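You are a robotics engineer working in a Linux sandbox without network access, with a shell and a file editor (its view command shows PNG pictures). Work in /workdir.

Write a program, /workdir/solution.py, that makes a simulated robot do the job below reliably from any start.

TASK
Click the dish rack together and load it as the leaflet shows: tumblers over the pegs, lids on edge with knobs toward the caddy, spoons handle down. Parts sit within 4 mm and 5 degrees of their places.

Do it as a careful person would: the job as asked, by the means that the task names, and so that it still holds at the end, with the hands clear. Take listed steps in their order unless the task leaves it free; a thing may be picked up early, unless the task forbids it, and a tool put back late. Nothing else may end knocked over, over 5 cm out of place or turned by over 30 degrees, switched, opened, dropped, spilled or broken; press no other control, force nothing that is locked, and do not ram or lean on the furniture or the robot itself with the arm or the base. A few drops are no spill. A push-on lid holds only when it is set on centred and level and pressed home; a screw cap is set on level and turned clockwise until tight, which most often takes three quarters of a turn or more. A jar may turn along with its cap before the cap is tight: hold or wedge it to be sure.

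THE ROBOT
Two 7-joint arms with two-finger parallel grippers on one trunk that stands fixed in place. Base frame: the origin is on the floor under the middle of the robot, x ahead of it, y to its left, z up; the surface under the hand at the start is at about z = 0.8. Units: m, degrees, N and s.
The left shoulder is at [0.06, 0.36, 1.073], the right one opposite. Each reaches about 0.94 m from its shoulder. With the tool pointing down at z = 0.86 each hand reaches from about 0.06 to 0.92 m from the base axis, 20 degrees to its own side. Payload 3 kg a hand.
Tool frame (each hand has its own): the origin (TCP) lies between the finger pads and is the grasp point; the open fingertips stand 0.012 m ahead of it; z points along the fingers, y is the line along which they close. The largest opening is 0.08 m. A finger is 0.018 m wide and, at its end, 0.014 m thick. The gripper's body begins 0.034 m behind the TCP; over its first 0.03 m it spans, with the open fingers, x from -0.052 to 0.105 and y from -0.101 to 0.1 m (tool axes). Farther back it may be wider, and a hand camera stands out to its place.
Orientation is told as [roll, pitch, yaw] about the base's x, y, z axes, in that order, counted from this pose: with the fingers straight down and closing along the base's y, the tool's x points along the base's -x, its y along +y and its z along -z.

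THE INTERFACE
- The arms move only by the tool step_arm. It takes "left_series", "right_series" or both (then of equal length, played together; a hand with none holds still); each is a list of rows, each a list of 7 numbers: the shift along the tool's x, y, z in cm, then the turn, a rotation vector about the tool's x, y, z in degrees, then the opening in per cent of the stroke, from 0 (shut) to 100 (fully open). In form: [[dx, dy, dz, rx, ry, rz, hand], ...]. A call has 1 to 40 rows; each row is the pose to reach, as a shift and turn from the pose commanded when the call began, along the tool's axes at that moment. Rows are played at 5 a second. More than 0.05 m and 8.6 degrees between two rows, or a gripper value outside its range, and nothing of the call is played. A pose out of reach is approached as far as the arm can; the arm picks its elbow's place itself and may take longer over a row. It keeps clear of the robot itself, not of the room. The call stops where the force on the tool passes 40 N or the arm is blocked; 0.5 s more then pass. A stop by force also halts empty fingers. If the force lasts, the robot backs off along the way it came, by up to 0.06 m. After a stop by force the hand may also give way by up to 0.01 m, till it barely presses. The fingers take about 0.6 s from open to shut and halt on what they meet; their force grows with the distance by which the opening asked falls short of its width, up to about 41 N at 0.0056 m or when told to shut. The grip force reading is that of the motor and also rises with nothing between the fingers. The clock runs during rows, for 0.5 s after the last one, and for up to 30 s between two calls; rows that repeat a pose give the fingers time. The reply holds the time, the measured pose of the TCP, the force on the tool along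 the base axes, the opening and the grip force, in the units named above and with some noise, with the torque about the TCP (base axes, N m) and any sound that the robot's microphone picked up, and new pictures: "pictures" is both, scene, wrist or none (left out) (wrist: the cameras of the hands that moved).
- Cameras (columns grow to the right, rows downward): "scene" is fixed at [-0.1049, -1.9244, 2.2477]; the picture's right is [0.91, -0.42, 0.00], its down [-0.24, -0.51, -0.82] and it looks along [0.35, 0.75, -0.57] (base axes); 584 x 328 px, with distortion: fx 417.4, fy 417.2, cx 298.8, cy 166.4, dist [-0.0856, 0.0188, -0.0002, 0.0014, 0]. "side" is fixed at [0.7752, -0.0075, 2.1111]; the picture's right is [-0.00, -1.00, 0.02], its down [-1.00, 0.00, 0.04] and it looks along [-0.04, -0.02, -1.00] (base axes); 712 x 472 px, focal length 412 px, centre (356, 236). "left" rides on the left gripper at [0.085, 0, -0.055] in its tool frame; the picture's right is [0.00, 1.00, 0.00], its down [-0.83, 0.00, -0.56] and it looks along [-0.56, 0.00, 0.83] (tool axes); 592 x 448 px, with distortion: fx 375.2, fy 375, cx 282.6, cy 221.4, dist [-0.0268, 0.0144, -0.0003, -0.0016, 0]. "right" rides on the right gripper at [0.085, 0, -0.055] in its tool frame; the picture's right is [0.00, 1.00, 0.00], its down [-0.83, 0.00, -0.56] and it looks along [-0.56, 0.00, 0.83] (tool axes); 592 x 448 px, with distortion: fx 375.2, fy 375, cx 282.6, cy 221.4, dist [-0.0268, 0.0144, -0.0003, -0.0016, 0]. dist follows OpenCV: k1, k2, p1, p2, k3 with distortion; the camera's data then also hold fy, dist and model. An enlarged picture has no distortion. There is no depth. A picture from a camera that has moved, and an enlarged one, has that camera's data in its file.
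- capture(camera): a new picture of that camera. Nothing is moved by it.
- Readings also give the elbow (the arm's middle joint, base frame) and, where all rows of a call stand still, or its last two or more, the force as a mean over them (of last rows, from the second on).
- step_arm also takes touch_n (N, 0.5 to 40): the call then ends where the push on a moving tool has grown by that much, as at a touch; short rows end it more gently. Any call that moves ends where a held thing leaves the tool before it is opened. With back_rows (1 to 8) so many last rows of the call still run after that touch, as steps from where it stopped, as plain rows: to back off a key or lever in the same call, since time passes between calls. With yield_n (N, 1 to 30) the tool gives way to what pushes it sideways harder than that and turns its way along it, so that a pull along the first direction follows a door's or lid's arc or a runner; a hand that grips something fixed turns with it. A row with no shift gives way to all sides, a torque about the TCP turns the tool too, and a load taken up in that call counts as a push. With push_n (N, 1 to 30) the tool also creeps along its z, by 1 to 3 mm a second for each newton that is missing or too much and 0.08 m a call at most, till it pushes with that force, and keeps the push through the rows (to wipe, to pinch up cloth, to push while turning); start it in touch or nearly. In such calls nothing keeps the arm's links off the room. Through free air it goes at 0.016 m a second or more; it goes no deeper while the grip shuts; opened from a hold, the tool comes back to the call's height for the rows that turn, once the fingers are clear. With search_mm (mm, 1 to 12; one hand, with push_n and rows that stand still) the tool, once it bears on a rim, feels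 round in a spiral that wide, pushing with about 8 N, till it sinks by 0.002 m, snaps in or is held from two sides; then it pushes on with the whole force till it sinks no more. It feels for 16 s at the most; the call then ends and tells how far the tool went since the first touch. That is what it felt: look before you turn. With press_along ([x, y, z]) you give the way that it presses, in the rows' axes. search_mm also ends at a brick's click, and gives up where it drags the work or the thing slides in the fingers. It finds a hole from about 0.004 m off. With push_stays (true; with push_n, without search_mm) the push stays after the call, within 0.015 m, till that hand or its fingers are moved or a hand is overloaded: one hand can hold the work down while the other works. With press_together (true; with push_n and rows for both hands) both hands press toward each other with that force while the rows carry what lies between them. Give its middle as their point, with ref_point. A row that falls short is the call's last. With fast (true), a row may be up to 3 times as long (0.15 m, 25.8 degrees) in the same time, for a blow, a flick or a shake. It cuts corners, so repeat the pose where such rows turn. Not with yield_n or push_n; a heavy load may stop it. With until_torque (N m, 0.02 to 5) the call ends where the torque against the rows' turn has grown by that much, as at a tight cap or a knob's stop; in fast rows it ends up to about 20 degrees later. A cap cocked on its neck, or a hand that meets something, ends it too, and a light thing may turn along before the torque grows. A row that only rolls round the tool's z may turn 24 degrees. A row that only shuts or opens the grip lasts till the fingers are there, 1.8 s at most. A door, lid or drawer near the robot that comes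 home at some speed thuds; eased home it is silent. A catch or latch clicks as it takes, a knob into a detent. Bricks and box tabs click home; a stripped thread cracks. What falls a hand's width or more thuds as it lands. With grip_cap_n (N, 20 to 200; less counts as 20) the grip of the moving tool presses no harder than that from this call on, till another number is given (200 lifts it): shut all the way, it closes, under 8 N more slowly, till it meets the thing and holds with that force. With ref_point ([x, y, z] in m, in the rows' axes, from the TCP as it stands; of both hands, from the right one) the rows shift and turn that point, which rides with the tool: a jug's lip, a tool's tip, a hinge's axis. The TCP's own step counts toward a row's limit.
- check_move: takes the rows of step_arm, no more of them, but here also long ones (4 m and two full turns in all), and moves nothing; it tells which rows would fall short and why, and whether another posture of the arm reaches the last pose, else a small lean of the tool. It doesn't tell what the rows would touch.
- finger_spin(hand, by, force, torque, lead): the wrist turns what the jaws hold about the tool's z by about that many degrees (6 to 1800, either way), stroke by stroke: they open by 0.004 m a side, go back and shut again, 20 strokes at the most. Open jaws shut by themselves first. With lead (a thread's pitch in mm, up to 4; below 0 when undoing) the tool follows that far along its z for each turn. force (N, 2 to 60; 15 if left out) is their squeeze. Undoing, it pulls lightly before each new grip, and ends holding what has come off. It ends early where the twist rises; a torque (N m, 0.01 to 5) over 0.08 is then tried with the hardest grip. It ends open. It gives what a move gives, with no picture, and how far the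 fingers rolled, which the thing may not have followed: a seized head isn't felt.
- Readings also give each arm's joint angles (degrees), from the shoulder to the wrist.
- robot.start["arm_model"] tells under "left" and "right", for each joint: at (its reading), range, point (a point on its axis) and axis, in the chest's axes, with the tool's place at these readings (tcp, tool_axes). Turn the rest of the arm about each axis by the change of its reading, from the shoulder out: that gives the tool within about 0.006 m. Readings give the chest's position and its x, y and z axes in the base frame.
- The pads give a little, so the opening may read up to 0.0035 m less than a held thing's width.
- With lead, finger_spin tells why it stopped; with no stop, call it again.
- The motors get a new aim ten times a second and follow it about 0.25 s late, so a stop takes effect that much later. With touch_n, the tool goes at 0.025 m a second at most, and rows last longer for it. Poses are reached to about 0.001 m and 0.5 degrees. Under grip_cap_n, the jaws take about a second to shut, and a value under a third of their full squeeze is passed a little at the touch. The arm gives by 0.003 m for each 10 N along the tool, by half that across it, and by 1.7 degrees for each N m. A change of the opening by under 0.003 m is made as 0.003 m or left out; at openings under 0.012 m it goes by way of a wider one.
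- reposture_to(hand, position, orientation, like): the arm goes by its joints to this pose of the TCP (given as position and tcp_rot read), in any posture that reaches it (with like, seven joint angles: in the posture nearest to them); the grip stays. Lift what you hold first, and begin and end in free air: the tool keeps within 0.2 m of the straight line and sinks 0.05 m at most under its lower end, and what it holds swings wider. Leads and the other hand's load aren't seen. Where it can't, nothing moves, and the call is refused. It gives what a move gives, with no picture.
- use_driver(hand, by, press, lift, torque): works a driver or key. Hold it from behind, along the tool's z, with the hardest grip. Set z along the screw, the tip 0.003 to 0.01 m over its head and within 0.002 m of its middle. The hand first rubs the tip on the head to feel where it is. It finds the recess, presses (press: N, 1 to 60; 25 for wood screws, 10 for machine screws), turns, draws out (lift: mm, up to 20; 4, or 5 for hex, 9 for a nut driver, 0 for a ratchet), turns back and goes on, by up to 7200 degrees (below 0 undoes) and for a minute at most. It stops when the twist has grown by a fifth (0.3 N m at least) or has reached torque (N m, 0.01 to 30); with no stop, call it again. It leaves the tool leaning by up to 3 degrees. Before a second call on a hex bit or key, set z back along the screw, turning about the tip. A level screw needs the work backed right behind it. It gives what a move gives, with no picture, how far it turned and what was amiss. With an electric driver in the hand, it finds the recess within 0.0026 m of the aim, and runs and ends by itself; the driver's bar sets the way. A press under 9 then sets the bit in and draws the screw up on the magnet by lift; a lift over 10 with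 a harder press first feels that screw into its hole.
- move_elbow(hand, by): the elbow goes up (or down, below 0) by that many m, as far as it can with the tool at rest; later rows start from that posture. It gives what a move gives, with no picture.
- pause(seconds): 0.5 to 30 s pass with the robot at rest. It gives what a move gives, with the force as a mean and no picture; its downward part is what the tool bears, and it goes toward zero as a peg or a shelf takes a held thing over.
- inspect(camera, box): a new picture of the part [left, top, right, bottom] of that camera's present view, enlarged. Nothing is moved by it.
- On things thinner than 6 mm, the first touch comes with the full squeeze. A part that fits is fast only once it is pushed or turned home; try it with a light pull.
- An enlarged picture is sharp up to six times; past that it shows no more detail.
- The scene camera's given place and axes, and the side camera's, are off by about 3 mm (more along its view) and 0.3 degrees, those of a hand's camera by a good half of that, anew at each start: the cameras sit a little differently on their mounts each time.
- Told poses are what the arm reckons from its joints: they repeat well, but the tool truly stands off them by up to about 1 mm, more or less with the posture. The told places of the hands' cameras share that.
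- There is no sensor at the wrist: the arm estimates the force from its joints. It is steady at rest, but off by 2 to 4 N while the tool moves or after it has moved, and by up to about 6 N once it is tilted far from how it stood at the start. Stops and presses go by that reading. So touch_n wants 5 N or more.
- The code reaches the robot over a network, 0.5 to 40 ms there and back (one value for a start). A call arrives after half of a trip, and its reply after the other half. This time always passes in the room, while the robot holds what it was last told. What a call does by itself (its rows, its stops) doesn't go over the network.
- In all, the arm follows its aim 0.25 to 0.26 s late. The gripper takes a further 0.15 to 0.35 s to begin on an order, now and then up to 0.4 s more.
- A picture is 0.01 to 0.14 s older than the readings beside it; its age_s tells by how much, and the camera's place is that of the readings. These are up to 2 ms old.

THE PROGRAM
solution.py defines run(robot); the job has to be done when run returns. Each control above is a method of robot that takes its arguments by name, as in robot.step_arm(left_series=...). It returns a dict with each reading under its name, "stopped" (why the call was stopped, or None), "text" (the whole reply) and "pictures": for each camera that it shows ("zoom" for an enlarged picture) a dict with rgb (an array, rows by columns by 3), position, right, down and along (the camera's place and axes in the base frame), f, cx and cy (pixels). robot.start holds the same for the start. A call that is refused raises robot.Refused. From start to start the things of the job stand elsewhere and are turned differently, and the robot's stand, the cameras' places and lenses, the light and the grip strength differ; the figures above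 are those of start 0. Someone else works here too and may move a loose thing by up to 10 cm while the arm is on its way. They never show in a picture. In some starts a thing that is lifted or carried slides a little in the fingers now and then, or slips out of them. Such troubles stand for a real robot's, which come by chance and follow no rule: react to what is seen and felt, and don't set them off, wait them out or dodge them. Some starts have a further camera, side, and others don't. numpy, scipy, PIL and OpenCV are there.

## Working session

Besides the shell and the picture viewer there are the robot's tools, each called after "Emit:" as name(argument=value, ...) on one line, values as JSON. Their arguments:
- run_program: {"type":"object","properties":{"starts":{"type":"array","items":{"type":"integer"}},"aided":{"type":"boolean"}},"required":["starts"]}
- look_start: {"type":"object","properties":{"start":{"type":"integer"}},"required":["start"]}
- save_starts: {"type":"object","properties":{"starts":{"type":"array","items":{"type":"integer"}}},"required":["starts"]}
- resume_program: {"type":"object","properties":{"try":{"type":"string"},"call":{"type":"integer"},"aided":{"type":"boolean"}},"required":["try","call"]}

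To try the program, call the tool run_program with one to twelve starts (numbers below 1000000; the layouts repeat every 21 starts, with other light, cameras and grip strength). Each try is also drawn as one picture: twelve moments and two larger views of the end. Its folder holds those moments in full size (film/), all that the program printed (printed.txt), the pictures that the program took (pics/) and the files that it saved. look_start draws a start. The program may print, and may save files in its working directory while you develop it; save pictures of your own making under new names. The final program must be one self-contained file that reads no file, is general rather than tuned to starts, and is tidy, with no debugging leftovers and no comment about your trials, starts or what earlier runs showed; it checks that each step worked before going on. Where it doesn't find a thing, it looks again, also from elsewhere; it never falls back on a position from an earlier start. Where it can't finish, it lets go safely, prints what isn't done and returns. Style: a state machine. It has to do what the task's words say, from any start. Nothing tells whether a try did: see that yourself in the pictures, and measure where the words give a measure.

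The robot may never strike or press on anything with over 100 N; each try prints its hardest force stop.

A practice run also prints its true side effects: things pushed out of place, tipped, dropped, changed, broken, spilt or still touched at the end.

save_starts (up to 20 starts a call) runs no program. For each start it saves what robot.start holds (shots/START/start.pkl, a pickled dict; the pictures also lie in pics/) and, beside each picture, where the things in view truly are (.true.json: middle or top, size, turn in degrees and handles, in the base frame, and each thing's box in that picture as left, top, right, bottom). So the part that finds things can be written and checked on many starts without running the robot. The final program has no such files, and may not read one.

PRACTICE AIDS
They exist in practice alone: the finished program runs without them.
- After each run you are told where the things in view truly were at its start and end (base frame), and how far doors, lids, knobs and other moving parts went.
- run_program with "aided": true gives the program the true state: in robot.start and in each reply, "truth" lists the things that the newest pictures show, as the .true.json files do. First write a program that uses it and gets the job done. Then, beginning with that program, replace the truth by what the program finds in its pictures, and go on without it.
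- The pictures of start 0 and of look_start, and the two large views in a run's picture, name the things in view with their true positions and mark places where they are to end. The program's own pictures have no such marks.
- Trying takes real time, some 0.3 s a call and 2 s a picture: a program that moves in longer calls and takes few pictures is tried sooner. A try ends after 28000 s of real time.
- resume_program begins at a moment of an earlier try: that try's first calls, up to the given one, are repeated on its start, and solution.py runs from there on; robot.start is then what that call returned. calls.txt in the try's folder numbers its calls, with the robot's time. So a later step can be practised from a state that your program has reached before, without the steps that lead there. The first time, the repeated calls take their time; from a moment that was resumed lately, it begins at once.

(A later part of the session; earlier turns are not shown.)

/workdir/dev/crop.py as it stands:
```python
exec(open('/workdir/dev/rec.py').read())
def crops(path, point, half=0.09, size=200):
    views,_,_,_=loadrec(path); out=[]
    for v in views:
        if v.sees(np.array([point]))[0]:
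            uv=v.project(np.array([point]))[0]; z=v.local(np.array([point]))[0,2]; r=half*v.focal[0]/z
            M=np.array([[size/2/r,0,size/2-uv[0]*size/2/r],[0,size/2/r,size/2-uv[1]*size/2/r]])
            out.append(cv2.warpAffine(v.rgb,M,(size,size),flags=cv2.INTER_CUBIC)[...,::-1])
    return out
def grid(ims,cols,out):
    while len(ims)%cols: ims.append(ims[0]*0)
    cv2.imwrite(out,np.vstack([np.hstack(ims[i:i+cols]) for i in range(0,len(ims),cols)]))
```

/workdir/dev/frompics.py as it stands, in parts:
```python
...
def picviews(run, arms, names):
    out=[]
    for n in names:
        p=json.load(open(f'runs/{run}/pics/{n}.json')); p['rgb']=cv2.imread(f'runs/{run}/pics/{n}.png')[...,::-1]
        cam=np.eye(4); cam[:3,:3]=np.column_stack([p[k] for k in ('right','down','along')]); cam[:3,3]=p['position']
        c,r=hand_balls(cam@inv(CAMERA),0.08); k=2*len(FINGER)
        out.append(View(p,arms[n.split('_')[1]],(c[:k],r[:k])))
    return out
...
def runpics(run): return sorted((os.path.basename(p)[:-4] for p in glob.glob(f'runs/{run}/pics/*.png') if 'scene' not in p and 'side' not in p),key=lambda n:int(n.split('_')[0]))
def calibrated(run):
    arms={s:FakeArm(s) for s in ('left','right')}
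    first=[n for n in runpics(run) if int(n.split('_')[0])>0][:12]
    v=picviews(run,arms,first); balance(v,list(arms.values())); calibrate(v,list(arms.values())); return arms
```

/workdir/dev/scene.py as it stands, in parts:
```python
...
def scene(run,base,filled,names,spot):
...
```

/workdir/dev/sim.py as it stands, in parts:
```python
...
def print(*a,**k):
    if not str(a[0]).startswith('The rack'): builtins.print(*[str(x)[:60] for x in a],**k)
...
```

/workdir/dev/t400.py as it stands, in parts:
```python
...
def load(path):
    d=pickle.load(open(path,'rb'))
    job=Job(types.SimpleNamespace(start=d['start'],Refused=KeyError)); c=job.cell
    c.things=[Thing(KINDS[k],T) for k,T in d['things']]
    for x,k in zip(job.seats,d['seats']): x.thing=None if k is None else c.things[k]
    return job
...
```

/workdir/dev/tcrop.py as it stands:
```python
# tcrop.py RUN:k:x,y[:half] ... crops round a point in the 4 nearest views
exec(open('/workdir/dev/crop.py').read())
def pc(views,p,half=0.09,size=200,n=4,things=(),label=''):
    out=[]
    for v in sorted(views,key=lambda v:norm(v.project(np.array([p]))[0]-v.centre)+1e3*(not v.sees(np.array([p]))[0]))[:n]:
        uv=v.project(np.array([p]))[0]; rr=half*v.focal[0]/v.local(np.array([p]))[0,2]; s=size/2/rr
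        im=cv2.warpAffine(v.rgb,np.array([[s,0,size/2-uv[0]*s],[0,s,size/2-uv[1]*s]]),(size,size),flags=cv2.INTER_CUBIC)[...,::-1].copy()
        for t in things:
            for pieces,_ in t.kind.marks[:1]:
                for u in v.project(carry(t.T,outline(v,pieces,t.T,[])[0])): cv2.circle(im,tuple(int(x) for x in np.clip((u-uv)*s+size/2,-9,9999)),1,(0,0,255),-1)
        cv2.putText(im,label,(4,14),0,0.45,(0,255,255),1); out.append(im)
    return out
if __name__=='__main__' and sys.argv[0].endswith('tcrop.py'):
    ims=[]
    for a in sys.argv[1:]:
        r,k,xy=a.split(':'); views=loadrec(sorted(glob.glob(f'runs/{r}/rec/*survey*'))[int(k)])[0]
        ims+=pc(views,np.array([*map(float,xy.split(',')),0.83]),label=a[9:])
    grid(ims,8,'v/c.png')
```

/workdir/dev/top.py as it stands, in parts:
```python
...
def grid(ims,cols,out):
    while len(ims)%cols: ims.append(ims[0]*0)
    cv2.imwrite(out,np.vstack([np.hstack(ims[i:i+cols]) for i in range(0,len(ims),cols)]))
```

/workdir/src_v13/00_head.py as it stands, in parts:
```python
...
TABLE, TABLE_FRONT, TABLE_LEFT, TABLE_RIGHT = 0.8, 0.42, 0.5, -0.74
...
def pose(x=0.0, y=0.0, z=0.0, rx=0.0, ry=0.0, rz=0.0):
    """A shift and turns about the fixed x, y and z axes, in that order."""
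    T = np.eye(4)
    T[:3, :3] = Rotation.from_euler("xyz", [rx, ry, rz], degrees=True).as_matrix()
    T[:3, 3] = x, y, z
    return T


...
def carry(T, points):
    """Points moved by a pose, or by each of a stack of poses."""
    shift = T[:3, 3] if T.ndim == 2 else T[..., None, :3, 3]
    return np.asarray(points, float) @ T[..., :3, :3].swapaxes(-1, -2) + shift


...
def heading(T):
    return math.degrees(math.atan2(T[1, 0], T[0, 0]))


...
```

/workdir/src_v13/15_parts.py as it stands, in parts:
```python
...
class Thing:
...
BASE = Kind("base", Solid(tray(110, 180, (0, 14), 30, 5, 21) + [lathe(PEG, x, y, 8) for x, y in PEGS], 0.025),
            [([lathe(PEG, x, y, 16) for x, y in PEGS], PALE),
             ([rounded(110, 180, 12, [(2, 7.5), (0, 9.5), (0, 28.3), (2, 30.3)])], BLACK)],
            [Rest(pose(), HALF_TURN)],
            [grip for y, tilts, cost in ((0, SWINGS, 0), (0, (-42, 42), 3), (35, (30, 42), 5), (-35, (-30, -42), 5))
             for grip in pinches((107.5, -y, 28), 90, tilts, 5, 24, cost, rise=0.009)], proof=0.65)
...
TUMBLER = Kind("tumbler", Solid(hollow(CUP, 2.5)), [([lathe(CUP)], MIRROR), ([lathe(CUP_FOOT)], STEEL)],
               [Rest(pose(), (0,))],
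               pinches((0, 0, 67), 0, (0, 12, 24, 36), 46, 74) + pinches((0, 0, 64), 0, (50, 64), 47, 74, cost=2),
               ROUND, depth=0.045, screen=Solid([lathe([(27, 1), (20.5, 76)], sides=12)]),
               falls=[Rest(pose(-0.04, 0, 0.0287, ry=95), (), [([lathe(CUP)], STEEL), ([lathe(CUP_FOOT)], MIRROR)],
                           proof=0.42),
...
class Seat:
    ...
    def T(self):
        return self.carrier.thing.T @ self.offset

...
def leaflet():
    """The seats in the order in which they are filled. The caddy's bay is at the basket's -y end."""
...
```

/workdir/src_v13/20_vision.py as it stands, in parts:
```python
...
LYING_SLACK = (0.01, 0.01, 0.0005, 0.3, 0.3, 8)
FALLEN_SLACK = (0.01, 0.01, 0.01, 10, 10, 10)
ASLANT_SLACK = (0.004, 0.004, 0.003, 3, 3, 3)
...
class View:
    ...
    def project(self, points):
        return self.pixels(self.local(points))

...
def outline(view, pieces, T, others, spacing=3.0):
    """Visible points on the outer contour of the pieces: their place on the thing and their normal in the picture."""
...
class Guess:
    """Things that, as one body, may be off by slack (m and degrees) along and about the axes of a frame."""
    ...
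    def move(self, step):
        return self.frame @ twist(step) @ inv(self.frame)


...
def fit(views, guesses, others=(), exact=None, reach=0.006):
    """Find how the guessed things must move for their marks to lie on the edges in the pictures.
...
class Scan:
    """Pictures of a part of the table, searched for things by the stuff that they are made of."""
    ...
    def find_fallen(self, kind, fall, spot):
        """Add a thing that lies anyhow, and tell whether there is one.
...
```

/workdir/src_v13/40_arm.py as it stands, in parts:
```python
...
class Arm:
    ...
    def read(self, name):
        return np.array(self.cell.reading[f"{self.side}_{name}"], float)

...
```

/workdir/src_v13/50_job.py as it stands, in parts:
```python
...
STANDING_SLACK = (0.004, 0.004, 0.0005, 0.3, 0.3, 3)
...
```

```bash
cd /workdir && cat src/40_arm.py
```

```text
# ---------------------------------------------------------------- planning and moving

class Cell:
    """The robot, its latest readings, what is known to stand on the table, and tool poses where a grasp has failed."""

    def __init__(self, robot):
        self.robot = robot
        self.reading = robot.start
        self.things, self.snags = [], []
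        self.rng = np.random.default_rng(0)
        self.arms = [Arm(self, side) for side in ("left", "right")]

    def call(self, control, **arguments):
        """Use a control of the robot and keep track of the load."""
        self.reading = getattr(self.robot, control)(**arguments)
        for arm in self.arms:
            if arm.load:
                arm.load.T = arm.T @ arm.held
                if arm.width < arm.grip.width / 2 - 0.001 or "left the tool" in (self.reading.get("stopped") or ""):
                    name, arm.load = arm.load.kind.name, None
                    raise Trouble(f"the {name} has left the hand")
        return self.reading

    def gaps(self, centres, radii, skip=(), floor=True):
        """The smallest gap to the room and its things, for each set of balls."""
        gap = np.minimum(LEFT_WALL - centres[..., 1], BACK_WALL - centres[..., 0])
        if floor:
            gap = np.minimum(gap, centres[..., 2] - TABLE)
        within, points = np.max(radii) + 0.04, centres.reshape(-1, 3)
        low, high = points.min(0, initial=9) - within, points.max(0, initial=-9) + within
        for thing in self.things:
            corners = carry(thing.T, thing.kind.solid.corners)
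            if thing not in skip and (corners.max(0) > low).all() and (corners.min(0) < high).all():
                gap = np.minimum(gap, thing.kind.solid.distance(carry(inv(thing.T), centres), within))
        return np.minimum((gap - radii).min(-1), 0.04)

    def touching(self, thing, within=0.004):
        return [other for other in self.things if thing.touches(other, within)]

    def room(self, thing, places):
        """How far the thing would stay from all else and from the table's edge, standing at each place."""
        skin = carry(places, thing.kind.solid.skin)
        edge = np.minimum(skin[..., 0] - TABLE_FRONT, TABLE_LEFT - skin[..., 1]).min(-1)
        return np.minimum(self.gaps(skin, 0.0, [thing], floor=False), edge)


@dataclass
class Visit:
    """How the hand comes to a thing or leaves it.

    It holds the grip or scoop that is used, the heave, the straight way of the empty hand from there to its hover,
    and the hover postures without and with load.
    """
    grip: Grip
    heave: np.ndarray
    way: np.ndarray
    q_empty: np.ndarray
    q_loaded: np.ndarray


class Arm:
    def __init__(self, cell, side):
        start = cell.robot.start
        chest = pose(*start["chest position"])
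        chest[:3, :3] = np.array(start["chest axes"]).T
        self.cell, self.side = cell, side
        self.chain = Chain(start["arm_model"][side], chest)
        self.home = np.array([-24 if side == "left" else -40, -45, 0, 135, 0, 80, 0], float)
        self.opening = 0.08
        self.load = self.held = self.grip = None
        self.mount, self.table_tone = np.eye(4), np.zeros(3, np.float32)

    def read(self, name):
        return np.array(self.cell.reading[f"{self.side}_{name}"], float)

    @property
    def T(self):
        return pose(*self.read("position"), *self.read("tcp_rot")) @ pose(ry=180)

    @property
    def q(self):
        return self.read("joint angles")

    @property
    def width(self):
        return float(self.read("grip_width"))

    @property
    def other(self):
        return next(arm for arm in self.cell.arms if arm is not self)

    def body(self, q):
        """Balls that fill the arm in these postures."""
        hand, links = hand_balls(self.chain.forward(q)[0], self.width), self.chain.link_balls(q)
        return np.concatenate([hand[0], links[0]], 1), np.r_[hand[1], links[1]]

    def gaps(self, q):
        """How far the arm and its load stay from everything, the other arm included, in each posture."""
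        centres, radii = self.body(q)
        if self.load:
            skin = carry(self.chain.forward(q)[0] @ self.held, self.load.kind.solid.skin)
            centres, radii = np.concatenate([centres, skin], 1), np.r_[radii, np.zeros(skin.shape[1])]
        theirs, sizes = (part[..., 2 * len(FINGER)::2, :] if part.ndim == 3 else part[2 * len(FINGER)::2]
                         for part in self.other.body(self.other.q))
        between = cdist(centres.reshape(-1, 3), theirs[0]) - sizes
        between = (between.min(1).reshape(len(centres), -1) - radii).min(1) - 0.02
        return np.minimum(self.cell.gaps(centres, radii, skip=[self.load]), between)

    # -- choosing grips

    def visits(self, thing, grips, places):
        """Costs and visits for every grip at every place of the thing, which may rub on what it touches there."""
        cell, solid, lift = self.cell, thing.kind.solid, thing.kind.lift
        touching = cell.touching(Thing(thing.kind, places[0]))
        costs, found = np.full((len(grips), len(places)), np.inf), np.full((len(grips), len(places)), None)
        owners, catches = zip(*((g, catch) for g, grip in enumerate(grips) for catch in (grip, *grip.scoops)))
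        c, p = np.indices((len(catches), len(places))).reshape(2, -1)
        contact = places[p] @ np.array([catch.T for catch in catches])[c]
        opening = np.array([catch.opening for catch in catches])[c]
        heave = np.einsum("nij,nj->ni", places[p, :3, :3], np.array([catch.heave for catch in catches])[c])
        wrist = contact[:, :3, 3] - 0.21 * contact[:, :3, 2]
        live = np.flatnonzero((norm(wrist - self.chain.shoulder, axis=1) < 0.82) & (contact[:, 2, 2] < 0.1)
                              & (heave[:, 2] >= 0.4 * norm(heave, axis=1)))

        def hand_gap(way):
            gap = np.full(len(live), np.inf)
            for share in (0, 0.15, 0.35, 0.65, 1):
                k = np.flatnonzero(gap > 0.001)
                centres, radii = hand_balls(shifted(contact[live[k]], share * way[k]), opening[live[k]])
                own = solid.distance(carry(inv(places[p[live[k]]]), centres), 0.06) - radii
                gap[k] = np.minimum(gap[k], np.where(own.min(1) > 0, cell.gaps(centres, radii, [thing]), -1))
            return gap

        ways = thing.kind.hover * np.stack([np.tile((0, 0, 1), (len(live), 1)), -contact[live, :3, 2]])
        gaps = np.stack([hand_gap(way) for way in ways])
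        pick = (gaps[1] > gaps[0] + 0.001).astype(int), np.arange(len(live))
        clear = gaps[pick] > 0.001
        if not clear.any():
            return costs, found
        way, gap = ways[pick][clear], gaps[pick][clear]
        c, p, contact, heave = (array[live[clear]] for array in (c, p, contact, heave))
        squares = [grips[owners[n]] for n in c]
        q, cost = self.chain.postures(contact)
        links = cell.gaps(*self.chain.link_balls(q.reshape(-1, 7)), [thing]).reshape(cost.shape)
        cost = cost + np.where(links > 0.005, np.exp(-links / 0.015), np.inf)
        q, cost, ends = q[np.arange(len(q)), cost.argmin(1)], cost.min(1), []
        for offset in (way, heave + (0, 0, lift)):
            end = q
            for share in (0.5, 1):
                end, extra = self.chain.solve(shifted(contact, share * offset), end)
                cost = cost + 0.15 * extra
            ends.append(end)
        for share in (0.2, 0.6, 1):
            hand = raised(shifted(contact, heave), share * lift)
            gap = np.minimum(gap, cell.gaps(*hand_balls(hand, [grip.width for grip in squares]), [thing]))
            skin = carry(hand @ inv([grip.T for grip in squares]), solid.skin)
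            cost[cell.gaps(skin, 0.0, [thing, *touching], floor=False) < 0.001] = np.inf
        cost += np.where(gap > 0.001, 3 * np.exp(-gap / 0.005), np.inf) + [catches[n].cost / 2 for n in c]
        for snag in cell.snags:
            alike = (contact[:, :3, 1] @ snag[:3, 1]) ** 8
            cost += 3 * alike * np.exp(-norm(contact[:, :3, 3] - snag[:3, 3], axis=1) / 0.02)
        for k in np.argsort(-cost):
            costs[owners[c[k]], p[k]] = cost[k]
            found[owners[c[k]], p[k]] = Visit(catches[c[k]], heave[k], way[k], ends[0][k], ends[1][k])
        return costs, found

    def holds(self, thing, grip, contacts):
        """Costs and visits for the grip on a thing that is held in free air, with the tool at each of these poses."""
        ways = -thing.kind.hover * contacts[:, :3, 2]
        q, cost = self.chain.postures(contacts)
        q, cost = q[np.arange(len(q)), cost.argmin(1)], cost.min(1)
        back, extra = self.chain.solve(shifted(contacts, ways), q, steps=10)
        gap = np.minimum(*(self.cell.gaps(*self.body(posture), [thing]) for posture in (q, back)))
        return (np.where(gap > 0.025, cost + 0.3 * extra, np.inf),
                [Visit(grip, np.zeros(3), *visit) for visit in zip(ways, back, q)])

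    def fits(self, T):
        """Whether the hand has room at a nearby pose, and reaches it."""
        room = self.cell.gaps(*hand_balls(T[None], self.width), [self.load])[0]
        return room > -0.002 and np.isfinite(self.chain.solve(T[None], self.q[None], steps=10)[1][0])

    # -- moving

    def passable(self, a, b, margin):
        """Whether the joints can go straight from one posture to another; a coarse test comes first.

        The arm strays from a long way more than from a short one, so the margin grows with it.
        """
        margin = min(margin + 0.0002 * np.abs(b - a).max(), 0.036)
        for count in (5, int(np.abs(b - a).max() / 2.5) + 4):
            q = np.linspace(a, b, count)
            tcp = self.chain.forward(q)[0][:, :3, 3]
            straight = np.linspace(tcp[0], tcp[-1], count)
            if norm(tcp - straight, axis=1).max() > 0.16 or tcp[:, 2].min() < straight[:, 2].min() - 0.04:
                return False
            gaps, away = self.gaps(q), norm(np.stack([q - a, q - b]), axis=2)
            if (gaps < np.minimum(margin, (gaps[[0, -1], None] - 0.002 + 0.0005 * away).min(0))).any():
                return False
        return True

    def waypoints(self, goal):
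        """Free postures for a way to the goal: shifted and turned by shares at several heights, and some at random."""
        shares = [(k / 4, k / 4) for k in range(5)] + [(0.5, 0), (1, 0), (1, 0.33), (1, 0.67), (0, 1)]
        shift, turn, height = np.array([(*pair, z) for z in np.arange(0, 0.27, 0.044) for pair in shares]).T[..., None]
        q = self.q + turn * (goal - self.q)
        T = self.chain.forward(q)[0]
        up = np.einsum("nij,nj->ni", T[:, :3, :3], unit((1 - turn) * T[0, 2, :3] + turn * T[4, 2, :3]))
        T[:, :3, :3] = Rotation.from_rotvec(np.cross(up, (0, 0, 1))).as_matrix() @ T[:, :3, :3]
        pivots = carry(T, [carry(self.held, self.load.kind.solid.middle) if self.load else np.zeros(3)])[:, 0]
        T = shifted(T, (1 - shift) * pivots[0] + shift * pivots[4] + height * (0, 0, 1) - pivots)
        q = self.chain.solve(T, q, steps=12)[0]
        rng = self.cell.rng
        scattered = rng.normal(rng.dirichlet(np.ones(3), 40) @ np.array([q[40], q[44], self.home]), 12)
        q = np.clip([*np.delete(q, (0, 4), 0), *scattered], self.chain.low + 4, self.chain.high - 4)
        return q[self.gaps(q) > 0.012]

    def route(self, goal, barred):
        """Postures to pass on the way to the goal, by a lazy search; a load is kept low and over the table."""
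        if not barred and not self.load and self.passable(self.q, goal, 0.018):
            return [goal]
        nodes = np.array([self.q, goal, *self.waypoints(goal)])
        tcp = self.chain.forward(nodes)[0][:, :3, 3]
        risk = ((tcp[:, 2] - TABLE + 3 * np.maximum(0.5 - tcp[:, 0], 0)) / 0.12) ** 2 * bool(self.load)
        for margin in (0.012 if self.load else 0.018, 0.002):
            length = (cdist(nodes, nodes) + 20) * (1 + risk + risk[:, None])
            for a, b in barred:
                length[np.ix_(norm(nodes - a, axis=1) < 3, norm(nodes - b, axis=1) < 3)] = 0
            checked = set()
            for _ in range(600):
                before = dijkstra(length, indices=0, return_predecessors=True)[1]
                path = [1]
                while path[0] > 0:
                    path.insert(0, before[path[0]])
                if path[0] < 0:
                    break
                legs = [leg for leg in zip(path, path[1:]) if leg not in checked]
                blocked = next((leg for leg in legs if not self.passable(*nodes[list(leg)], margin)), None)
                if blocked is None:
                    return list(nodes[path[1:]])
                checked.update(legs[:legs.index(blocked)])
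                length[blocked] = 0
        raise Trouble(f"the {self.side} arm finds no free way")

    def travel(self, goal):
        """Go to a posture through free air; if the robot refuses one way after another, the tool is led by rows."""
        if self.gaps(goal)[0] < 0:
            raise Trouble(f"there is no room for the {self.side} arm")
        barred = []
        while np.abs(self.q - goal).max() > 0.5:
            by_rows = len(barred) > 3
            for q in self.route(goal, [] if by_rows else barred):
                T = self.chain.forward(q)[0][0]
                try:
                    stopped = self.cell.call("reposture_to", hand=self.side, position=T[:3, 3].tolist(),
                                             orientation=roll_pitch_yaw(T), like=q.tolist())["stopped"]
                except self.cell.robot.Refused:
                    if not by_rows:
                        barred.append((self.q, q))
                        break
                    stopped = self.trace(q)
                if stopped:
                    raise Trouble(f"the {self.side} arm was stopped: {stopped}")
            else:
                return

    def trace(self, goal):
        """Lead the tool along the way that it takes if the joints go straight to a posture; tells what stopped it."""
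        stages = np.linspace(self.q, goal, int(np.abs(goal - self.q).sum() / 110) + 2)
        for a, b in zip(stages, stages[1:]):
            poses = self.chain.forward(np.linspace(a, b, 41))[0]
            stopped = self.play([untwist(inv(poses[0]) @ T) for T in poses[1:]])["stopped"]
            if stopped or apart(self.T, poses[-1])[0] > 0.02:
                return stopped or "it fell short"
        return None

    def play(self, steps, **options):
        """Move through six-vectors, all counted in the tool's axes from the commanded pose."""
        rows = np.array([[*(100 * step[:3]), *np.degrees(step[3:]), 1250 * self.opening] for step in steps])
        return self.cell.call("step_arm", **{f"{self.side}_series": rows.tolist()}, pictures="none", **options)

    def step(self, step, pace=0.04, hold=0, **options):
        count = min(math.ceil(max(norm(step[:3]) / pace, norm(step[3:]) / (3 * pace), 1e-3)), 40 - hold)
        return self.play(np.outer(np.minimum(np.arange(1, count + hold + 1) / count, 1), step), **options)

    def line(self, target, **options):
        return self.step(untwist(inv(self.T) @ target), **options)

    def nudge(self, offset, **options):
        return self.step(np.r_[np.asarray(offset) @ self.T[:3, :3], 0, 0, 0], **options)

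    def back_out(self, distance):
        """If the hand is close to something, draw it up or, where that is freer and it is empty, back."""
        if self.gaps(self.q)[0] < 0.015:
            ways = distance * np.array([(0, 0, 1)] + ([] if self.load else [-self.T[:3, 2]]))
            room = [self.cell.gaps(*hand_balls(shifted(np.array([self.T] * 4), np.outer((0.1, 0.3, 0.6, 1), way)),
                                               self.width)).min() for way in ways]
            self.nudge(ways[np.argmax(room)], pace=0.02)

    def set_jaws(self, opening, **options):
        self.opening = opening
        return self.step(np.zeros(6), **options)

    # -- looking

    def look(self):
        picture = self.cell.robot.capture(camera=self.side)["pictures"][self.side]
        own, theirs = hand_balls(self.T, self.width), self.other.body(self.other.q)
        fingers = 2 * len(FINGER)
        return View(picture, self, (np.vstack([own[0][:fingers], theirs[0][0]]), np.r_[own[1][:fingers], theirs[1]]))

    def sight(self, eyes, points):
        """For each eye, the share of the points that are hidden neither by this arm nor by a thing."""
        centres, radii = self.body(self.q)
        shares = []
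        for eye in eyes:
            rays, balls = points - eye, centres[0] - eye
            nearest = np.clip(rays @ balls.T / (rays * rays).sum(1, keepdims=True), 0, 1)[..., None] * rays[:, None]
            seen = (norm(nearest - balls, axis=2) > radii).all(1)
            for thing in self.cell.things:
                seen[seen] = ~thing.hides(eye, points[seen])
            shares.append(seen.mean())
        return np.array(shares)

    def viewpoint(self, target, stances):
        """The best posture to look at a point from; stances are (distance, azimuth, elevation, roll, handicap)."""
        cameras = np.array([pose(*target, ry=90 + elevation, rz=azimuth) @ pose(z=-distance, rz=90 + roll)
                            for distance, azimuth, elevation, roll, _ in stances])
        q, cost = self.chain.postures(cameras @ inv(CAMERA))
        cost = (cost + np.array(stances)[:, 4:] + np.abs(q - self.q).max(-1) / 400).ravel()
        for k in np.argsort(cost)[:np.isfinite(cost).sum()]:
            if self.gaps(q.reshape(-1, 7)[k])[0] > 0.02:
                return q.reshape(-1, 7)[k]
        return None
```

```bash
cd /workdir && cat dev/frompics.py; cat > dev/t420.py <<'E'
exec(open('/workdir/dev/scene.py').read())
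run='060_start347'; names=runpics(run); arms=calibrated(run)
views=picviews(run,arms,[n for n in names if 410<=int(n.split('_')[0])<=439])
out=[]
for y in np.arange(-0.2,0.0,0.02):
    seats=leaflet(); seats[0].thing=Thing(BASE,pose(0.76,y,TABLE))
    for s in seats[1:8]: s.thing=Thing(s.kind,s.T)
    fr=[s.thing for s in seats[:8] if s.kind is not TUMBLER]
    m,=fit(views,[Guess(fr,LYING_SLACK)],[],reach=0.016); T=m.move@fr[0].T; out.append((m.support,T[0,3],T[1,3],heading(T)))
print(max(out))
job,views=scene(run,max(out)[1:],8,[n for n in names if 410<=int(n.split('_')[0])<=439],(0.62,-0.4))
pickle.dump([(t.kind.name,t.T) for t in job.cell.things],open('/tmp/t347.pkl','wb'))
E
time python dev/t420.py
```

```text
# views from the pictures of a run without records
exec(open('/workdir/dev/tcrop.py').read().split("if __name__")[0])
import json, types
def picviews(run, arms, names):
    out=[]
    for n in names:
        p=json.load(open(f'runs/{run}/pics/{n}.json')); p['rgb']=cv2.imread(f'runs/{run}/pics/{n}.png')[...,::-1]
        cam=np.eye(4); cam[:3,:3]=np.column_stack([p[k] for k in ('right','down','along')]); cam[:3,3]=p['position']
        c,r=hand_balls(cam@inv(CAMERA),0.08); k=2*len(FINGER)
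        out.append(View(p,arms[n.split('_')[1]],(c[:k],r[:k])))
    return out
class FakeArm:
    def __init__(s,side): s.side=side; s.mount=np.eye(4); s.table_tone=np.zeros(3,np.float32)
def runpics(run): return sorted((os.path.basename(p)[:-4] for p in glob.glob(f'runs/{run}/pics/*.png') if 'scene' not in p and 'side' not in p),key=lambda n:int(n.split('_')[0]))
def calibrated(run):
    arms={s:FakeArm(s) for s in ('left','right')}
    first=[n for n in runpics(run) if int(n.split('_')[0])>0][:12]
    v=picviews(run,arms,first); balance(v,list(arms.values())); calibrate(v,list(arms.values())); return arms
(np.float64(0.6390714740392861), np.float64(0.7619617848302492), np.float64(-0.09840183518510051), 0.2826842113227202)
before 317 MB
survey 57s 322 MB
mat[690.9 -570.1 802.0]2 z[0.0 0.0 1.0]; leaflet on its stand[1089.5 -536.0 955.0]0 z[0.0 0.0 1.0]; panel holder[534.0 145.4 810.5]88 z[0.0 0.0 1.0]; basket[901.4 312.6 837.6]96; small lid[687.6 -450.2 822.7]-0; small lid[689.6 -623.1 822.8]2; large lid[860.4 -469.1 822.8]0; large lid[867.0 -654.1 822.8]1; spoon[525.2 -17.7 805.2]101; spoon[498.0 -210.0 804.8]91; spoon[533.5 -153.9 804.8]89; spoon[495.1 -318.3 804.8]103; spoon[484.3 -97.9 805.0]87; caddy[577.7 382.3 843.0]29; tumbler[610.5 -493.1 832.1]18 z[0.3 -0.9 0.1];
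real	1m44.748s
user	3m2.414s
sys	0m0.637s
```

```bash
cd /workdir && cat dev/tcrop.py | head -60; cat > dev/t421.py <<'E'
exec(open('/workdir/dev/scene.py').read())
run='060_start347'; names=runpics(run); arms=calibrated(run)
things=[Thing(KINDS[k],T) for k,T in pickle.load(open('/tmp/t347.pkl','rb'))]
tb=things[-1]; print(tb.kind.name,R1(tb.middle),tb.T[:3,2], tb.foot)
ims=[]
def draw(v,thing,col):
    for pieces,stuff in thing.kind.marks:
        pts,_=outline(v,pieces,thing.T,[t for t in things if t is not tb])
        for u in v.project(carry(thing.T,pts)): cv2.circle(im,tuple(np.int32((u+0.5)*2)),1,col,-1)
for pair in (('444_right','447_left'),('560_right','563_left'),('810_right','813_left')):
    vs=picviews(run,arms,pair)
    for views in (vs[:1],vs):
        for sl in (STANDING_SLACK,ASLANT_SLACK,FALLEN_SLACK):
            m,=fit(views,[Guess([tb],sl)],things,views[0]); t2=Thing(TUMBLER,m.move@tb.T)
            print(pair,len(views),sl,'%.2f %.2f'%(m.support,m.weakest),m.length,R1(t2.middle),np.round(t2.T[:3,2],2))
    for v in vs:
        im=cv2.resize(v.rgb[...,::-1].copy(),None,fx=2,fy=2,interpolation=cv2.INTER_CUBIC)
        draw(v,tb,(0,0,255)); draw(v,t2,(0,255,0)); ims.append(im[300:800,300:800])
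cv2.imwrite('v/c.png',np.vstack([np.hstack(ims[0::2]),np.hstack(ims[1::2])]))
E
python dev/t421.py
```

```text
# tcrop.py RUN:k:x,y[:half] ... crops round a point in the 4 nearest views
exec(open('/workdir/dev/crop.py').read())
def pc(views,p,half=0.09,size=200,n=4,things=(),label=''):
    out=[]
    for v in sorted(views,key=lambda v:norm(v.project(np.array([p]))[0]-v.centre)+1e3*(not v.sees(np.array([p]))[0]))[:n]:
        uv=v.project(np.array([p]))[0]; rr=half*v.focal[0]/v.local(np.array([p]))[0,2]; s=size/2/rr
        im=cv2.warpAffine(v.rgb,np.array([[s,0,size/2-uv[0]*s],[0,s,size/2-uv[1]*s]]),(size,size),flags=cv2.INTER_CUBIC)[...,::-1].copy()
        for t in things:
            for pieces,_ in t.kind.marks[:1]:
                for u in v.project(carry(t.T,outline(v,pieces,t.T,[])[0])): cv2.circle(im,tuple(int(x) for x in np.clip((u-uv)*s+size/2,-9,9999)),1,(0,0,255),-1)
        cv2.putText(im,label,(4,14),0,0.45,(0,255,255),1); out.append(im)
    return out
if __name__=='__main__' and sys.argv[0].endswith('tcrop.py'):
    ims=[]
    for a in sys.argv[1:]:
        r,k,xy=a.split(':'); views=loadrec(sorted(glob.glob(f'runs/{r}/rec/*survey*'))[int(k)])[0]
        ims+=pc(views,np.array([*map(float,xy.split(',')),0.83]),label=a[9:])
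    grid(ims,8,'v/c.png')
tumbler [610.5 -493.1 832.1] [ 0.314 -0.946  0.075] [ 0.61  -0.493  0.801]
('444_right', '447_left') 1 (0.004, 0.004, 0.0005, 0.3, 0.3, 3) 0.32 0.14 207 [609.2 -491.5 832.0] [ 0.25 -0.97  0.08]
('444_right', '447_left') 1 (0.004, 0.004, 0.003, 3, 3, 3) 0.32 0.19 232 [610.0 -493.4 832.2] [ 0.26 -0.96  0.13]
('444_right', '447_left') 1 (0.01, 0.01, 0.01, 10, 10, 10) 0.42 0.30 223 [609.4 -495.2 823.9] [ 0.25 -0.96  0.11]
('444_right', '447_left') 2 (0.004, 0.004, 0.0005, 0.3, 0.3, 3) 0.23 0.14 310 [609.3 -491.6 832.1] [ 0.26 -0.96  0.08]
('444_right', '447_left') 2 (0.004, 0.004, 0.003, 3, 3, 3) 0.27 0.18 337 [610.2 -493.2 834.4] [ 0.26 -0.96  0.11]
('444_right', '447_left') 2 (0.01, 0.01, 0.01, 10, 10, 10) 0.33 0.16 344 [610.5 -494.0 836.2] [ 0.25 -0.95  0.16]
('560_right', '563_left') 1 (0.004, 0.004, 0.0005, 0.3, 0.3, 3) 0.33 0.19 204 [608.8 -491.4 832.0] [ 0.26 -0.96  0.08]
('560_right', '563_left') 1 (0.004, 0.004, 0.003, 3, 3, 3) 0.30 0.13 215 [609.2 -493.1 830.9] [ 0.25 -0.96  0.1 ]
('560_right', '563_left') 1 (0.01, 0.01, 0.01, 10, 10, 10) 0.42 0.34 222 [609.0 -495.9 823.6] [ 0.25 -0.96  0.15]
('560_right', '563_left') 2 (0.004, 0.004, 0.0005, 0.3, 0.3, 3) 0.20 0.17 306 [608.7 -491.7 832.0] [ 0.3  -0.95  0.08]
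('560_right', '563_left') 2 (0.004, 0.004, 0.003, 3, 3, 3) 0.25 0.17 336 [609.9 -493.8 833.3] [ 0.27 -0.95  0.14]
('560_right', '563_left') 2 (0.01, 0.01, 0.01, 10, 10, 10) 0.33 0.18 344 [610.3 -495.1 834.9] [ 0.25 -0.95  0.19]
('810_right', '813_left') 1 (0.004, 0.004, 0.0005, 0.3, 0.3, 3) 0.27 0.16 204 [607.8 -491.7 832.0] [ 0.27 -0.96  0.08]
('810_right', '813_left') 1 (0.004, 0.004, 0.003, 3, 3, 3) 0.33 0.19 205 [608.2 -493.5 830.5] [ 0.26 -0.96  0.11]
('810_right', '813_left') 1 (0.01, 0.01, 0.01, 10, 10, 10) 0.45 0.37 224 [608.2 -495.8 825.1] [ 0.26 -0.96  0.14]
('810_right', '813_left') 2 (0.004, 0.004, 0.0005, 0.3, 0.3, 3) 0.24 0.18 307 [607.4 -491.9 832.1] [ 0.31 -0.95  0.08]
('810_right', '813_left') 2 (0.004, 0.004, 0.003, 3, 3, 3) 0.27 0.27 338 [608.5 -493.9 832.9] [ 0.3  -0.94  0.15]
('810_right', '813_left') 2 (0.01, 0.01, 0.01, 10, 10, 10) 0.34 0.19 345 [609.2 -493.7 836.5] [ 0.26 -0.95  0.16]
```

View /workdir/v/c.png

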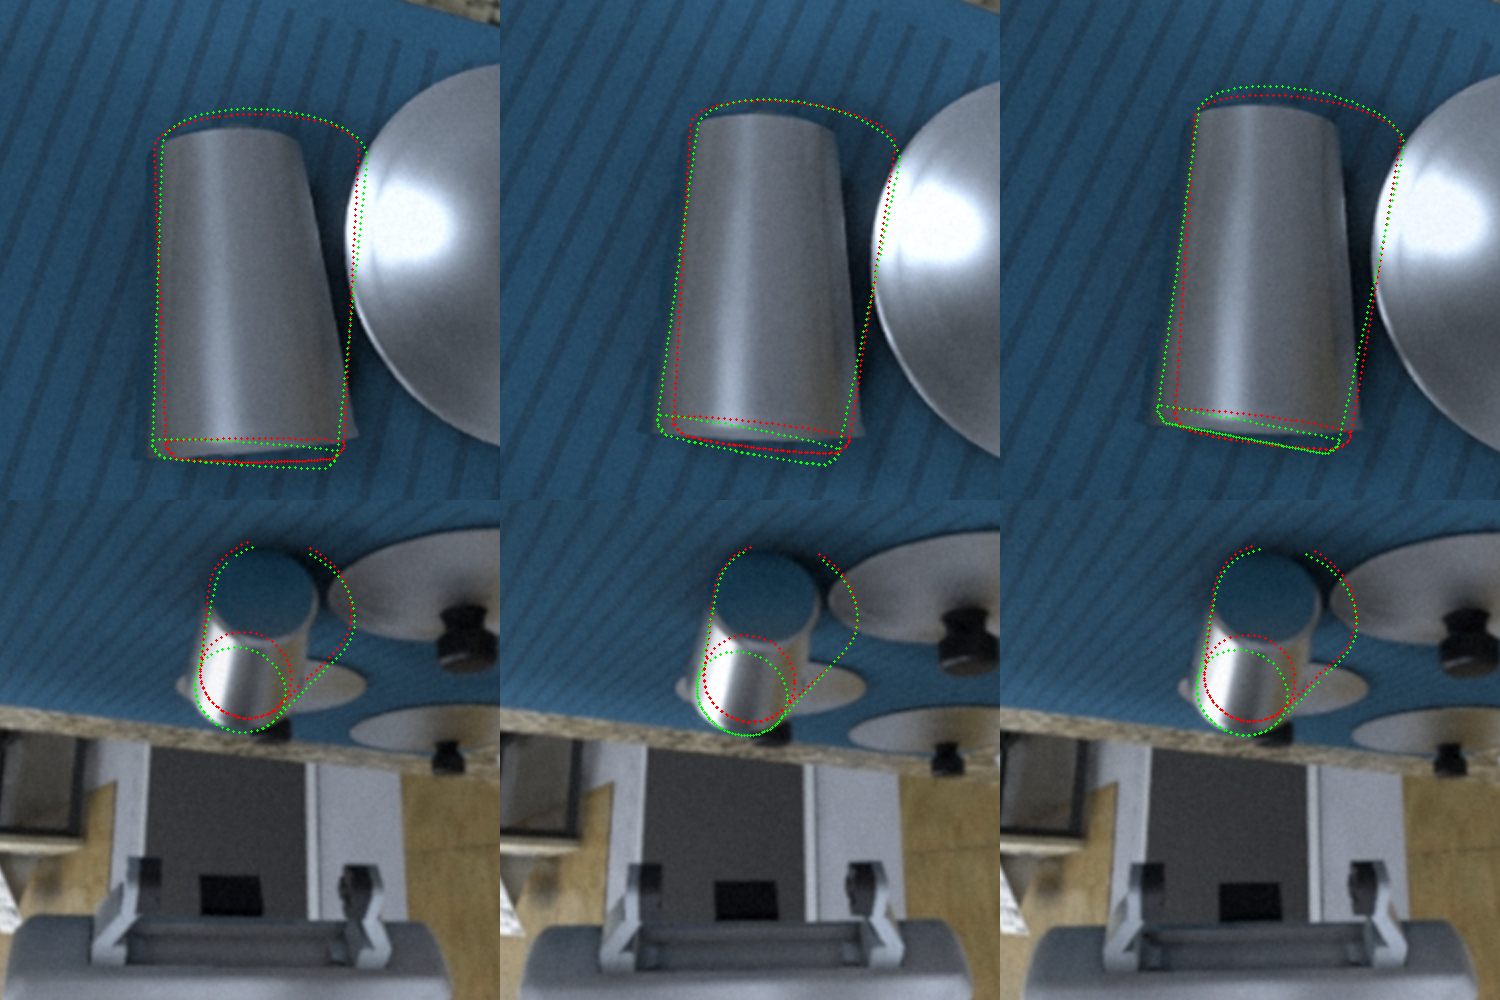

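```bash
cd /workdir && cat > dev/t422.py <<'E'
exec(open('/workdir/dev/scene.py').read())
run='060_start347'; names=runpics(run); arms=calibrated(run)
things=[Thing(KINDS[k],T) for k,T in pickle.load(open('/tmp/t347.pkl','rb'))]
tb=things.pop()
_refit=Scan.refit; TRACE=[]
def refit(s,kind,fall,T):
    out=_refit(s,kind,fall,T); TRACE.append(out); return out
Scan.refit=refit
views=picviews(run,arms,[n for n in names if 410<=int(n.split('_')[0])<=439])
sc=Scan(views,things)
sc.find_fallen(TUMBLER,TUMBLER.falls[0],np.array([0.62,-0.4]))
for p,l,t in TRACE: print('%.2f'%p,l,R1(t.middle),np.round(t.T[:3,2],2))
found=sc.known.pop()
for yaw in (-20,-10,0,10,20):
    T=pose(0.609,-0.491,0.804,rz=95+yaw)@TUMBLER.falls[0].T
    p,l,t=_refit(sc,TUMBLER,TUMBLER.falls[0],T); print('true-ish',yaw,'%.2f'%p,l,R1(t.middle),np.round(t.T[:3,2],2))
    if yaw==0: good=t
grid(pc(views,found.middle,0.07,250,8,[found])+pc(views,found.middle,0.07,250,8,[good]),8,'v/c.png')
E
time python dev/t422.py
```

```text
0.43 608 [609.0 -491.8 828.6] [-0.44  0.89 -0.1 ]
0.34 603 [609.3 -493.1 832.2] [-0.44  0.86 -0.26]
0.43 627 [610.8 -492.9 830.8] [ 0.32 -0.94  0.08]
0.38 641 [611.0 -494.9 830.9] [ 0.31 -0.95 -0.05]
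0.43 632 [610.7 -493.1 831.7] [ 0.32 -0.94  0.08]
0.24 592 [609.0 -489.6 841.6] [-0.12  0.76 -0.64]
0.32 681 [610.6 -494.2 846.3] [-0.38  0.87  0.31]
0.00 503 [612.2 -507.9 824.7] [-0.01  0.01  1.  ]
0.00 667 [610.3 -492.9 832.7] [-0.34  0.66  0.67]
0.29 602 [610.8 -495.2 844.0] [ 0.24 -0.66 -0.71]
0.22 472 [610.0 -488.1 840.4] [ 0.1   0.15 -0.98]
0.30 547 [612.4 -500.2 843.9] [ 0.2  -0.37 -0.91]
0.00 484 [611.3 -490.1 825.2] [-0.1   0.6  -0.79]
0.26 704 [610.4 -497.5 857.0] [-0.2   0.25  0.95]
0.43 631 [610.7 -493.0 831.9] [ 0.32 -0.94  0.08]
0.42 607 [609.1 -491.8 828.5] [-0.43  0.89 -0.1 ]
0.31 659 [610.7 -494.4 845.9] [-0.39  0.88  0.27]
0.34 613 [610.2 -493.2 839.7] [ 0.32 -0.87 -0.37]
0.28 553 [612.1 -501.0 846.0] [ 0.2  -0.41 -0.89]
0.27 707 [610.2 -497.5 857.1] [-0.2   0.25  0.95]
0.30 607 [610.6 -495.0 846.0] [ 0.24 -0.67 -0.71]
0.00 663 [609.5 -493.2 831.8] [-0.3   0.68  0.67]
0.26 591 [609.7 -489.1 840.9] [-0.23  0.72 -0.65]
0.00 698 [609.1 -494.8 830.5] [ 0.21 -0.76  0.62]
0.00 349 [611.1 -490.6 829.4] [ 0.02  0.28 -0.96]
0.24 698 [609.0 -491.7 853.7] [-0.12  0.05  0.99]
0.44 632 [610.5 -493.1 832.1] [ 0.31 -0.95  0.08]
0.42 606 [609.3 -491.8 828.6] [-0.43  0.9  -0.1 ]
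0.31 613 [610.4 -493.0 838.9] [ 0.32 -0.87 -0.37]
0.31 678 [610.4 -494.2 845.6] [-0.38  0.87  0.31]
0.30 606 [610.6 -495.1 845.9] [ 0.24 -0.66 -0.71]
0.00 665 [609.6 -493.2 831.9] [-0.3   0.68  0.67]
0.43 608 [609.2 -491.7 828.7] [-0.43  0.9  -0.1 ]
0.41 608 [609.3 -491.8 828.6] [-0.43  0.9  -0.1 ]
true-ish -20 0.26 607 [606.3 -494.7 833.9] [-0.1   0.96 -0.28]
true-ish -10 0.45 610 [606.0 -493.3 828.7] [-0.42  0.9  -0.1 ]
true-ish 0 0.46 609 [606.3 -493.2 828.4] [-0.45  0.89 -0.1 ]
true-ish 10 0.42 607 [609.3 -491.7 828.6] [-0.43  0.9  -0.1 ]
true-ish 20 0.42 607 [609.3 -491.7 828.6] [-0.43  0.9  -0.1 ]
real	0m27.173s
user	0m47.229s
sys	0m0.252s
```

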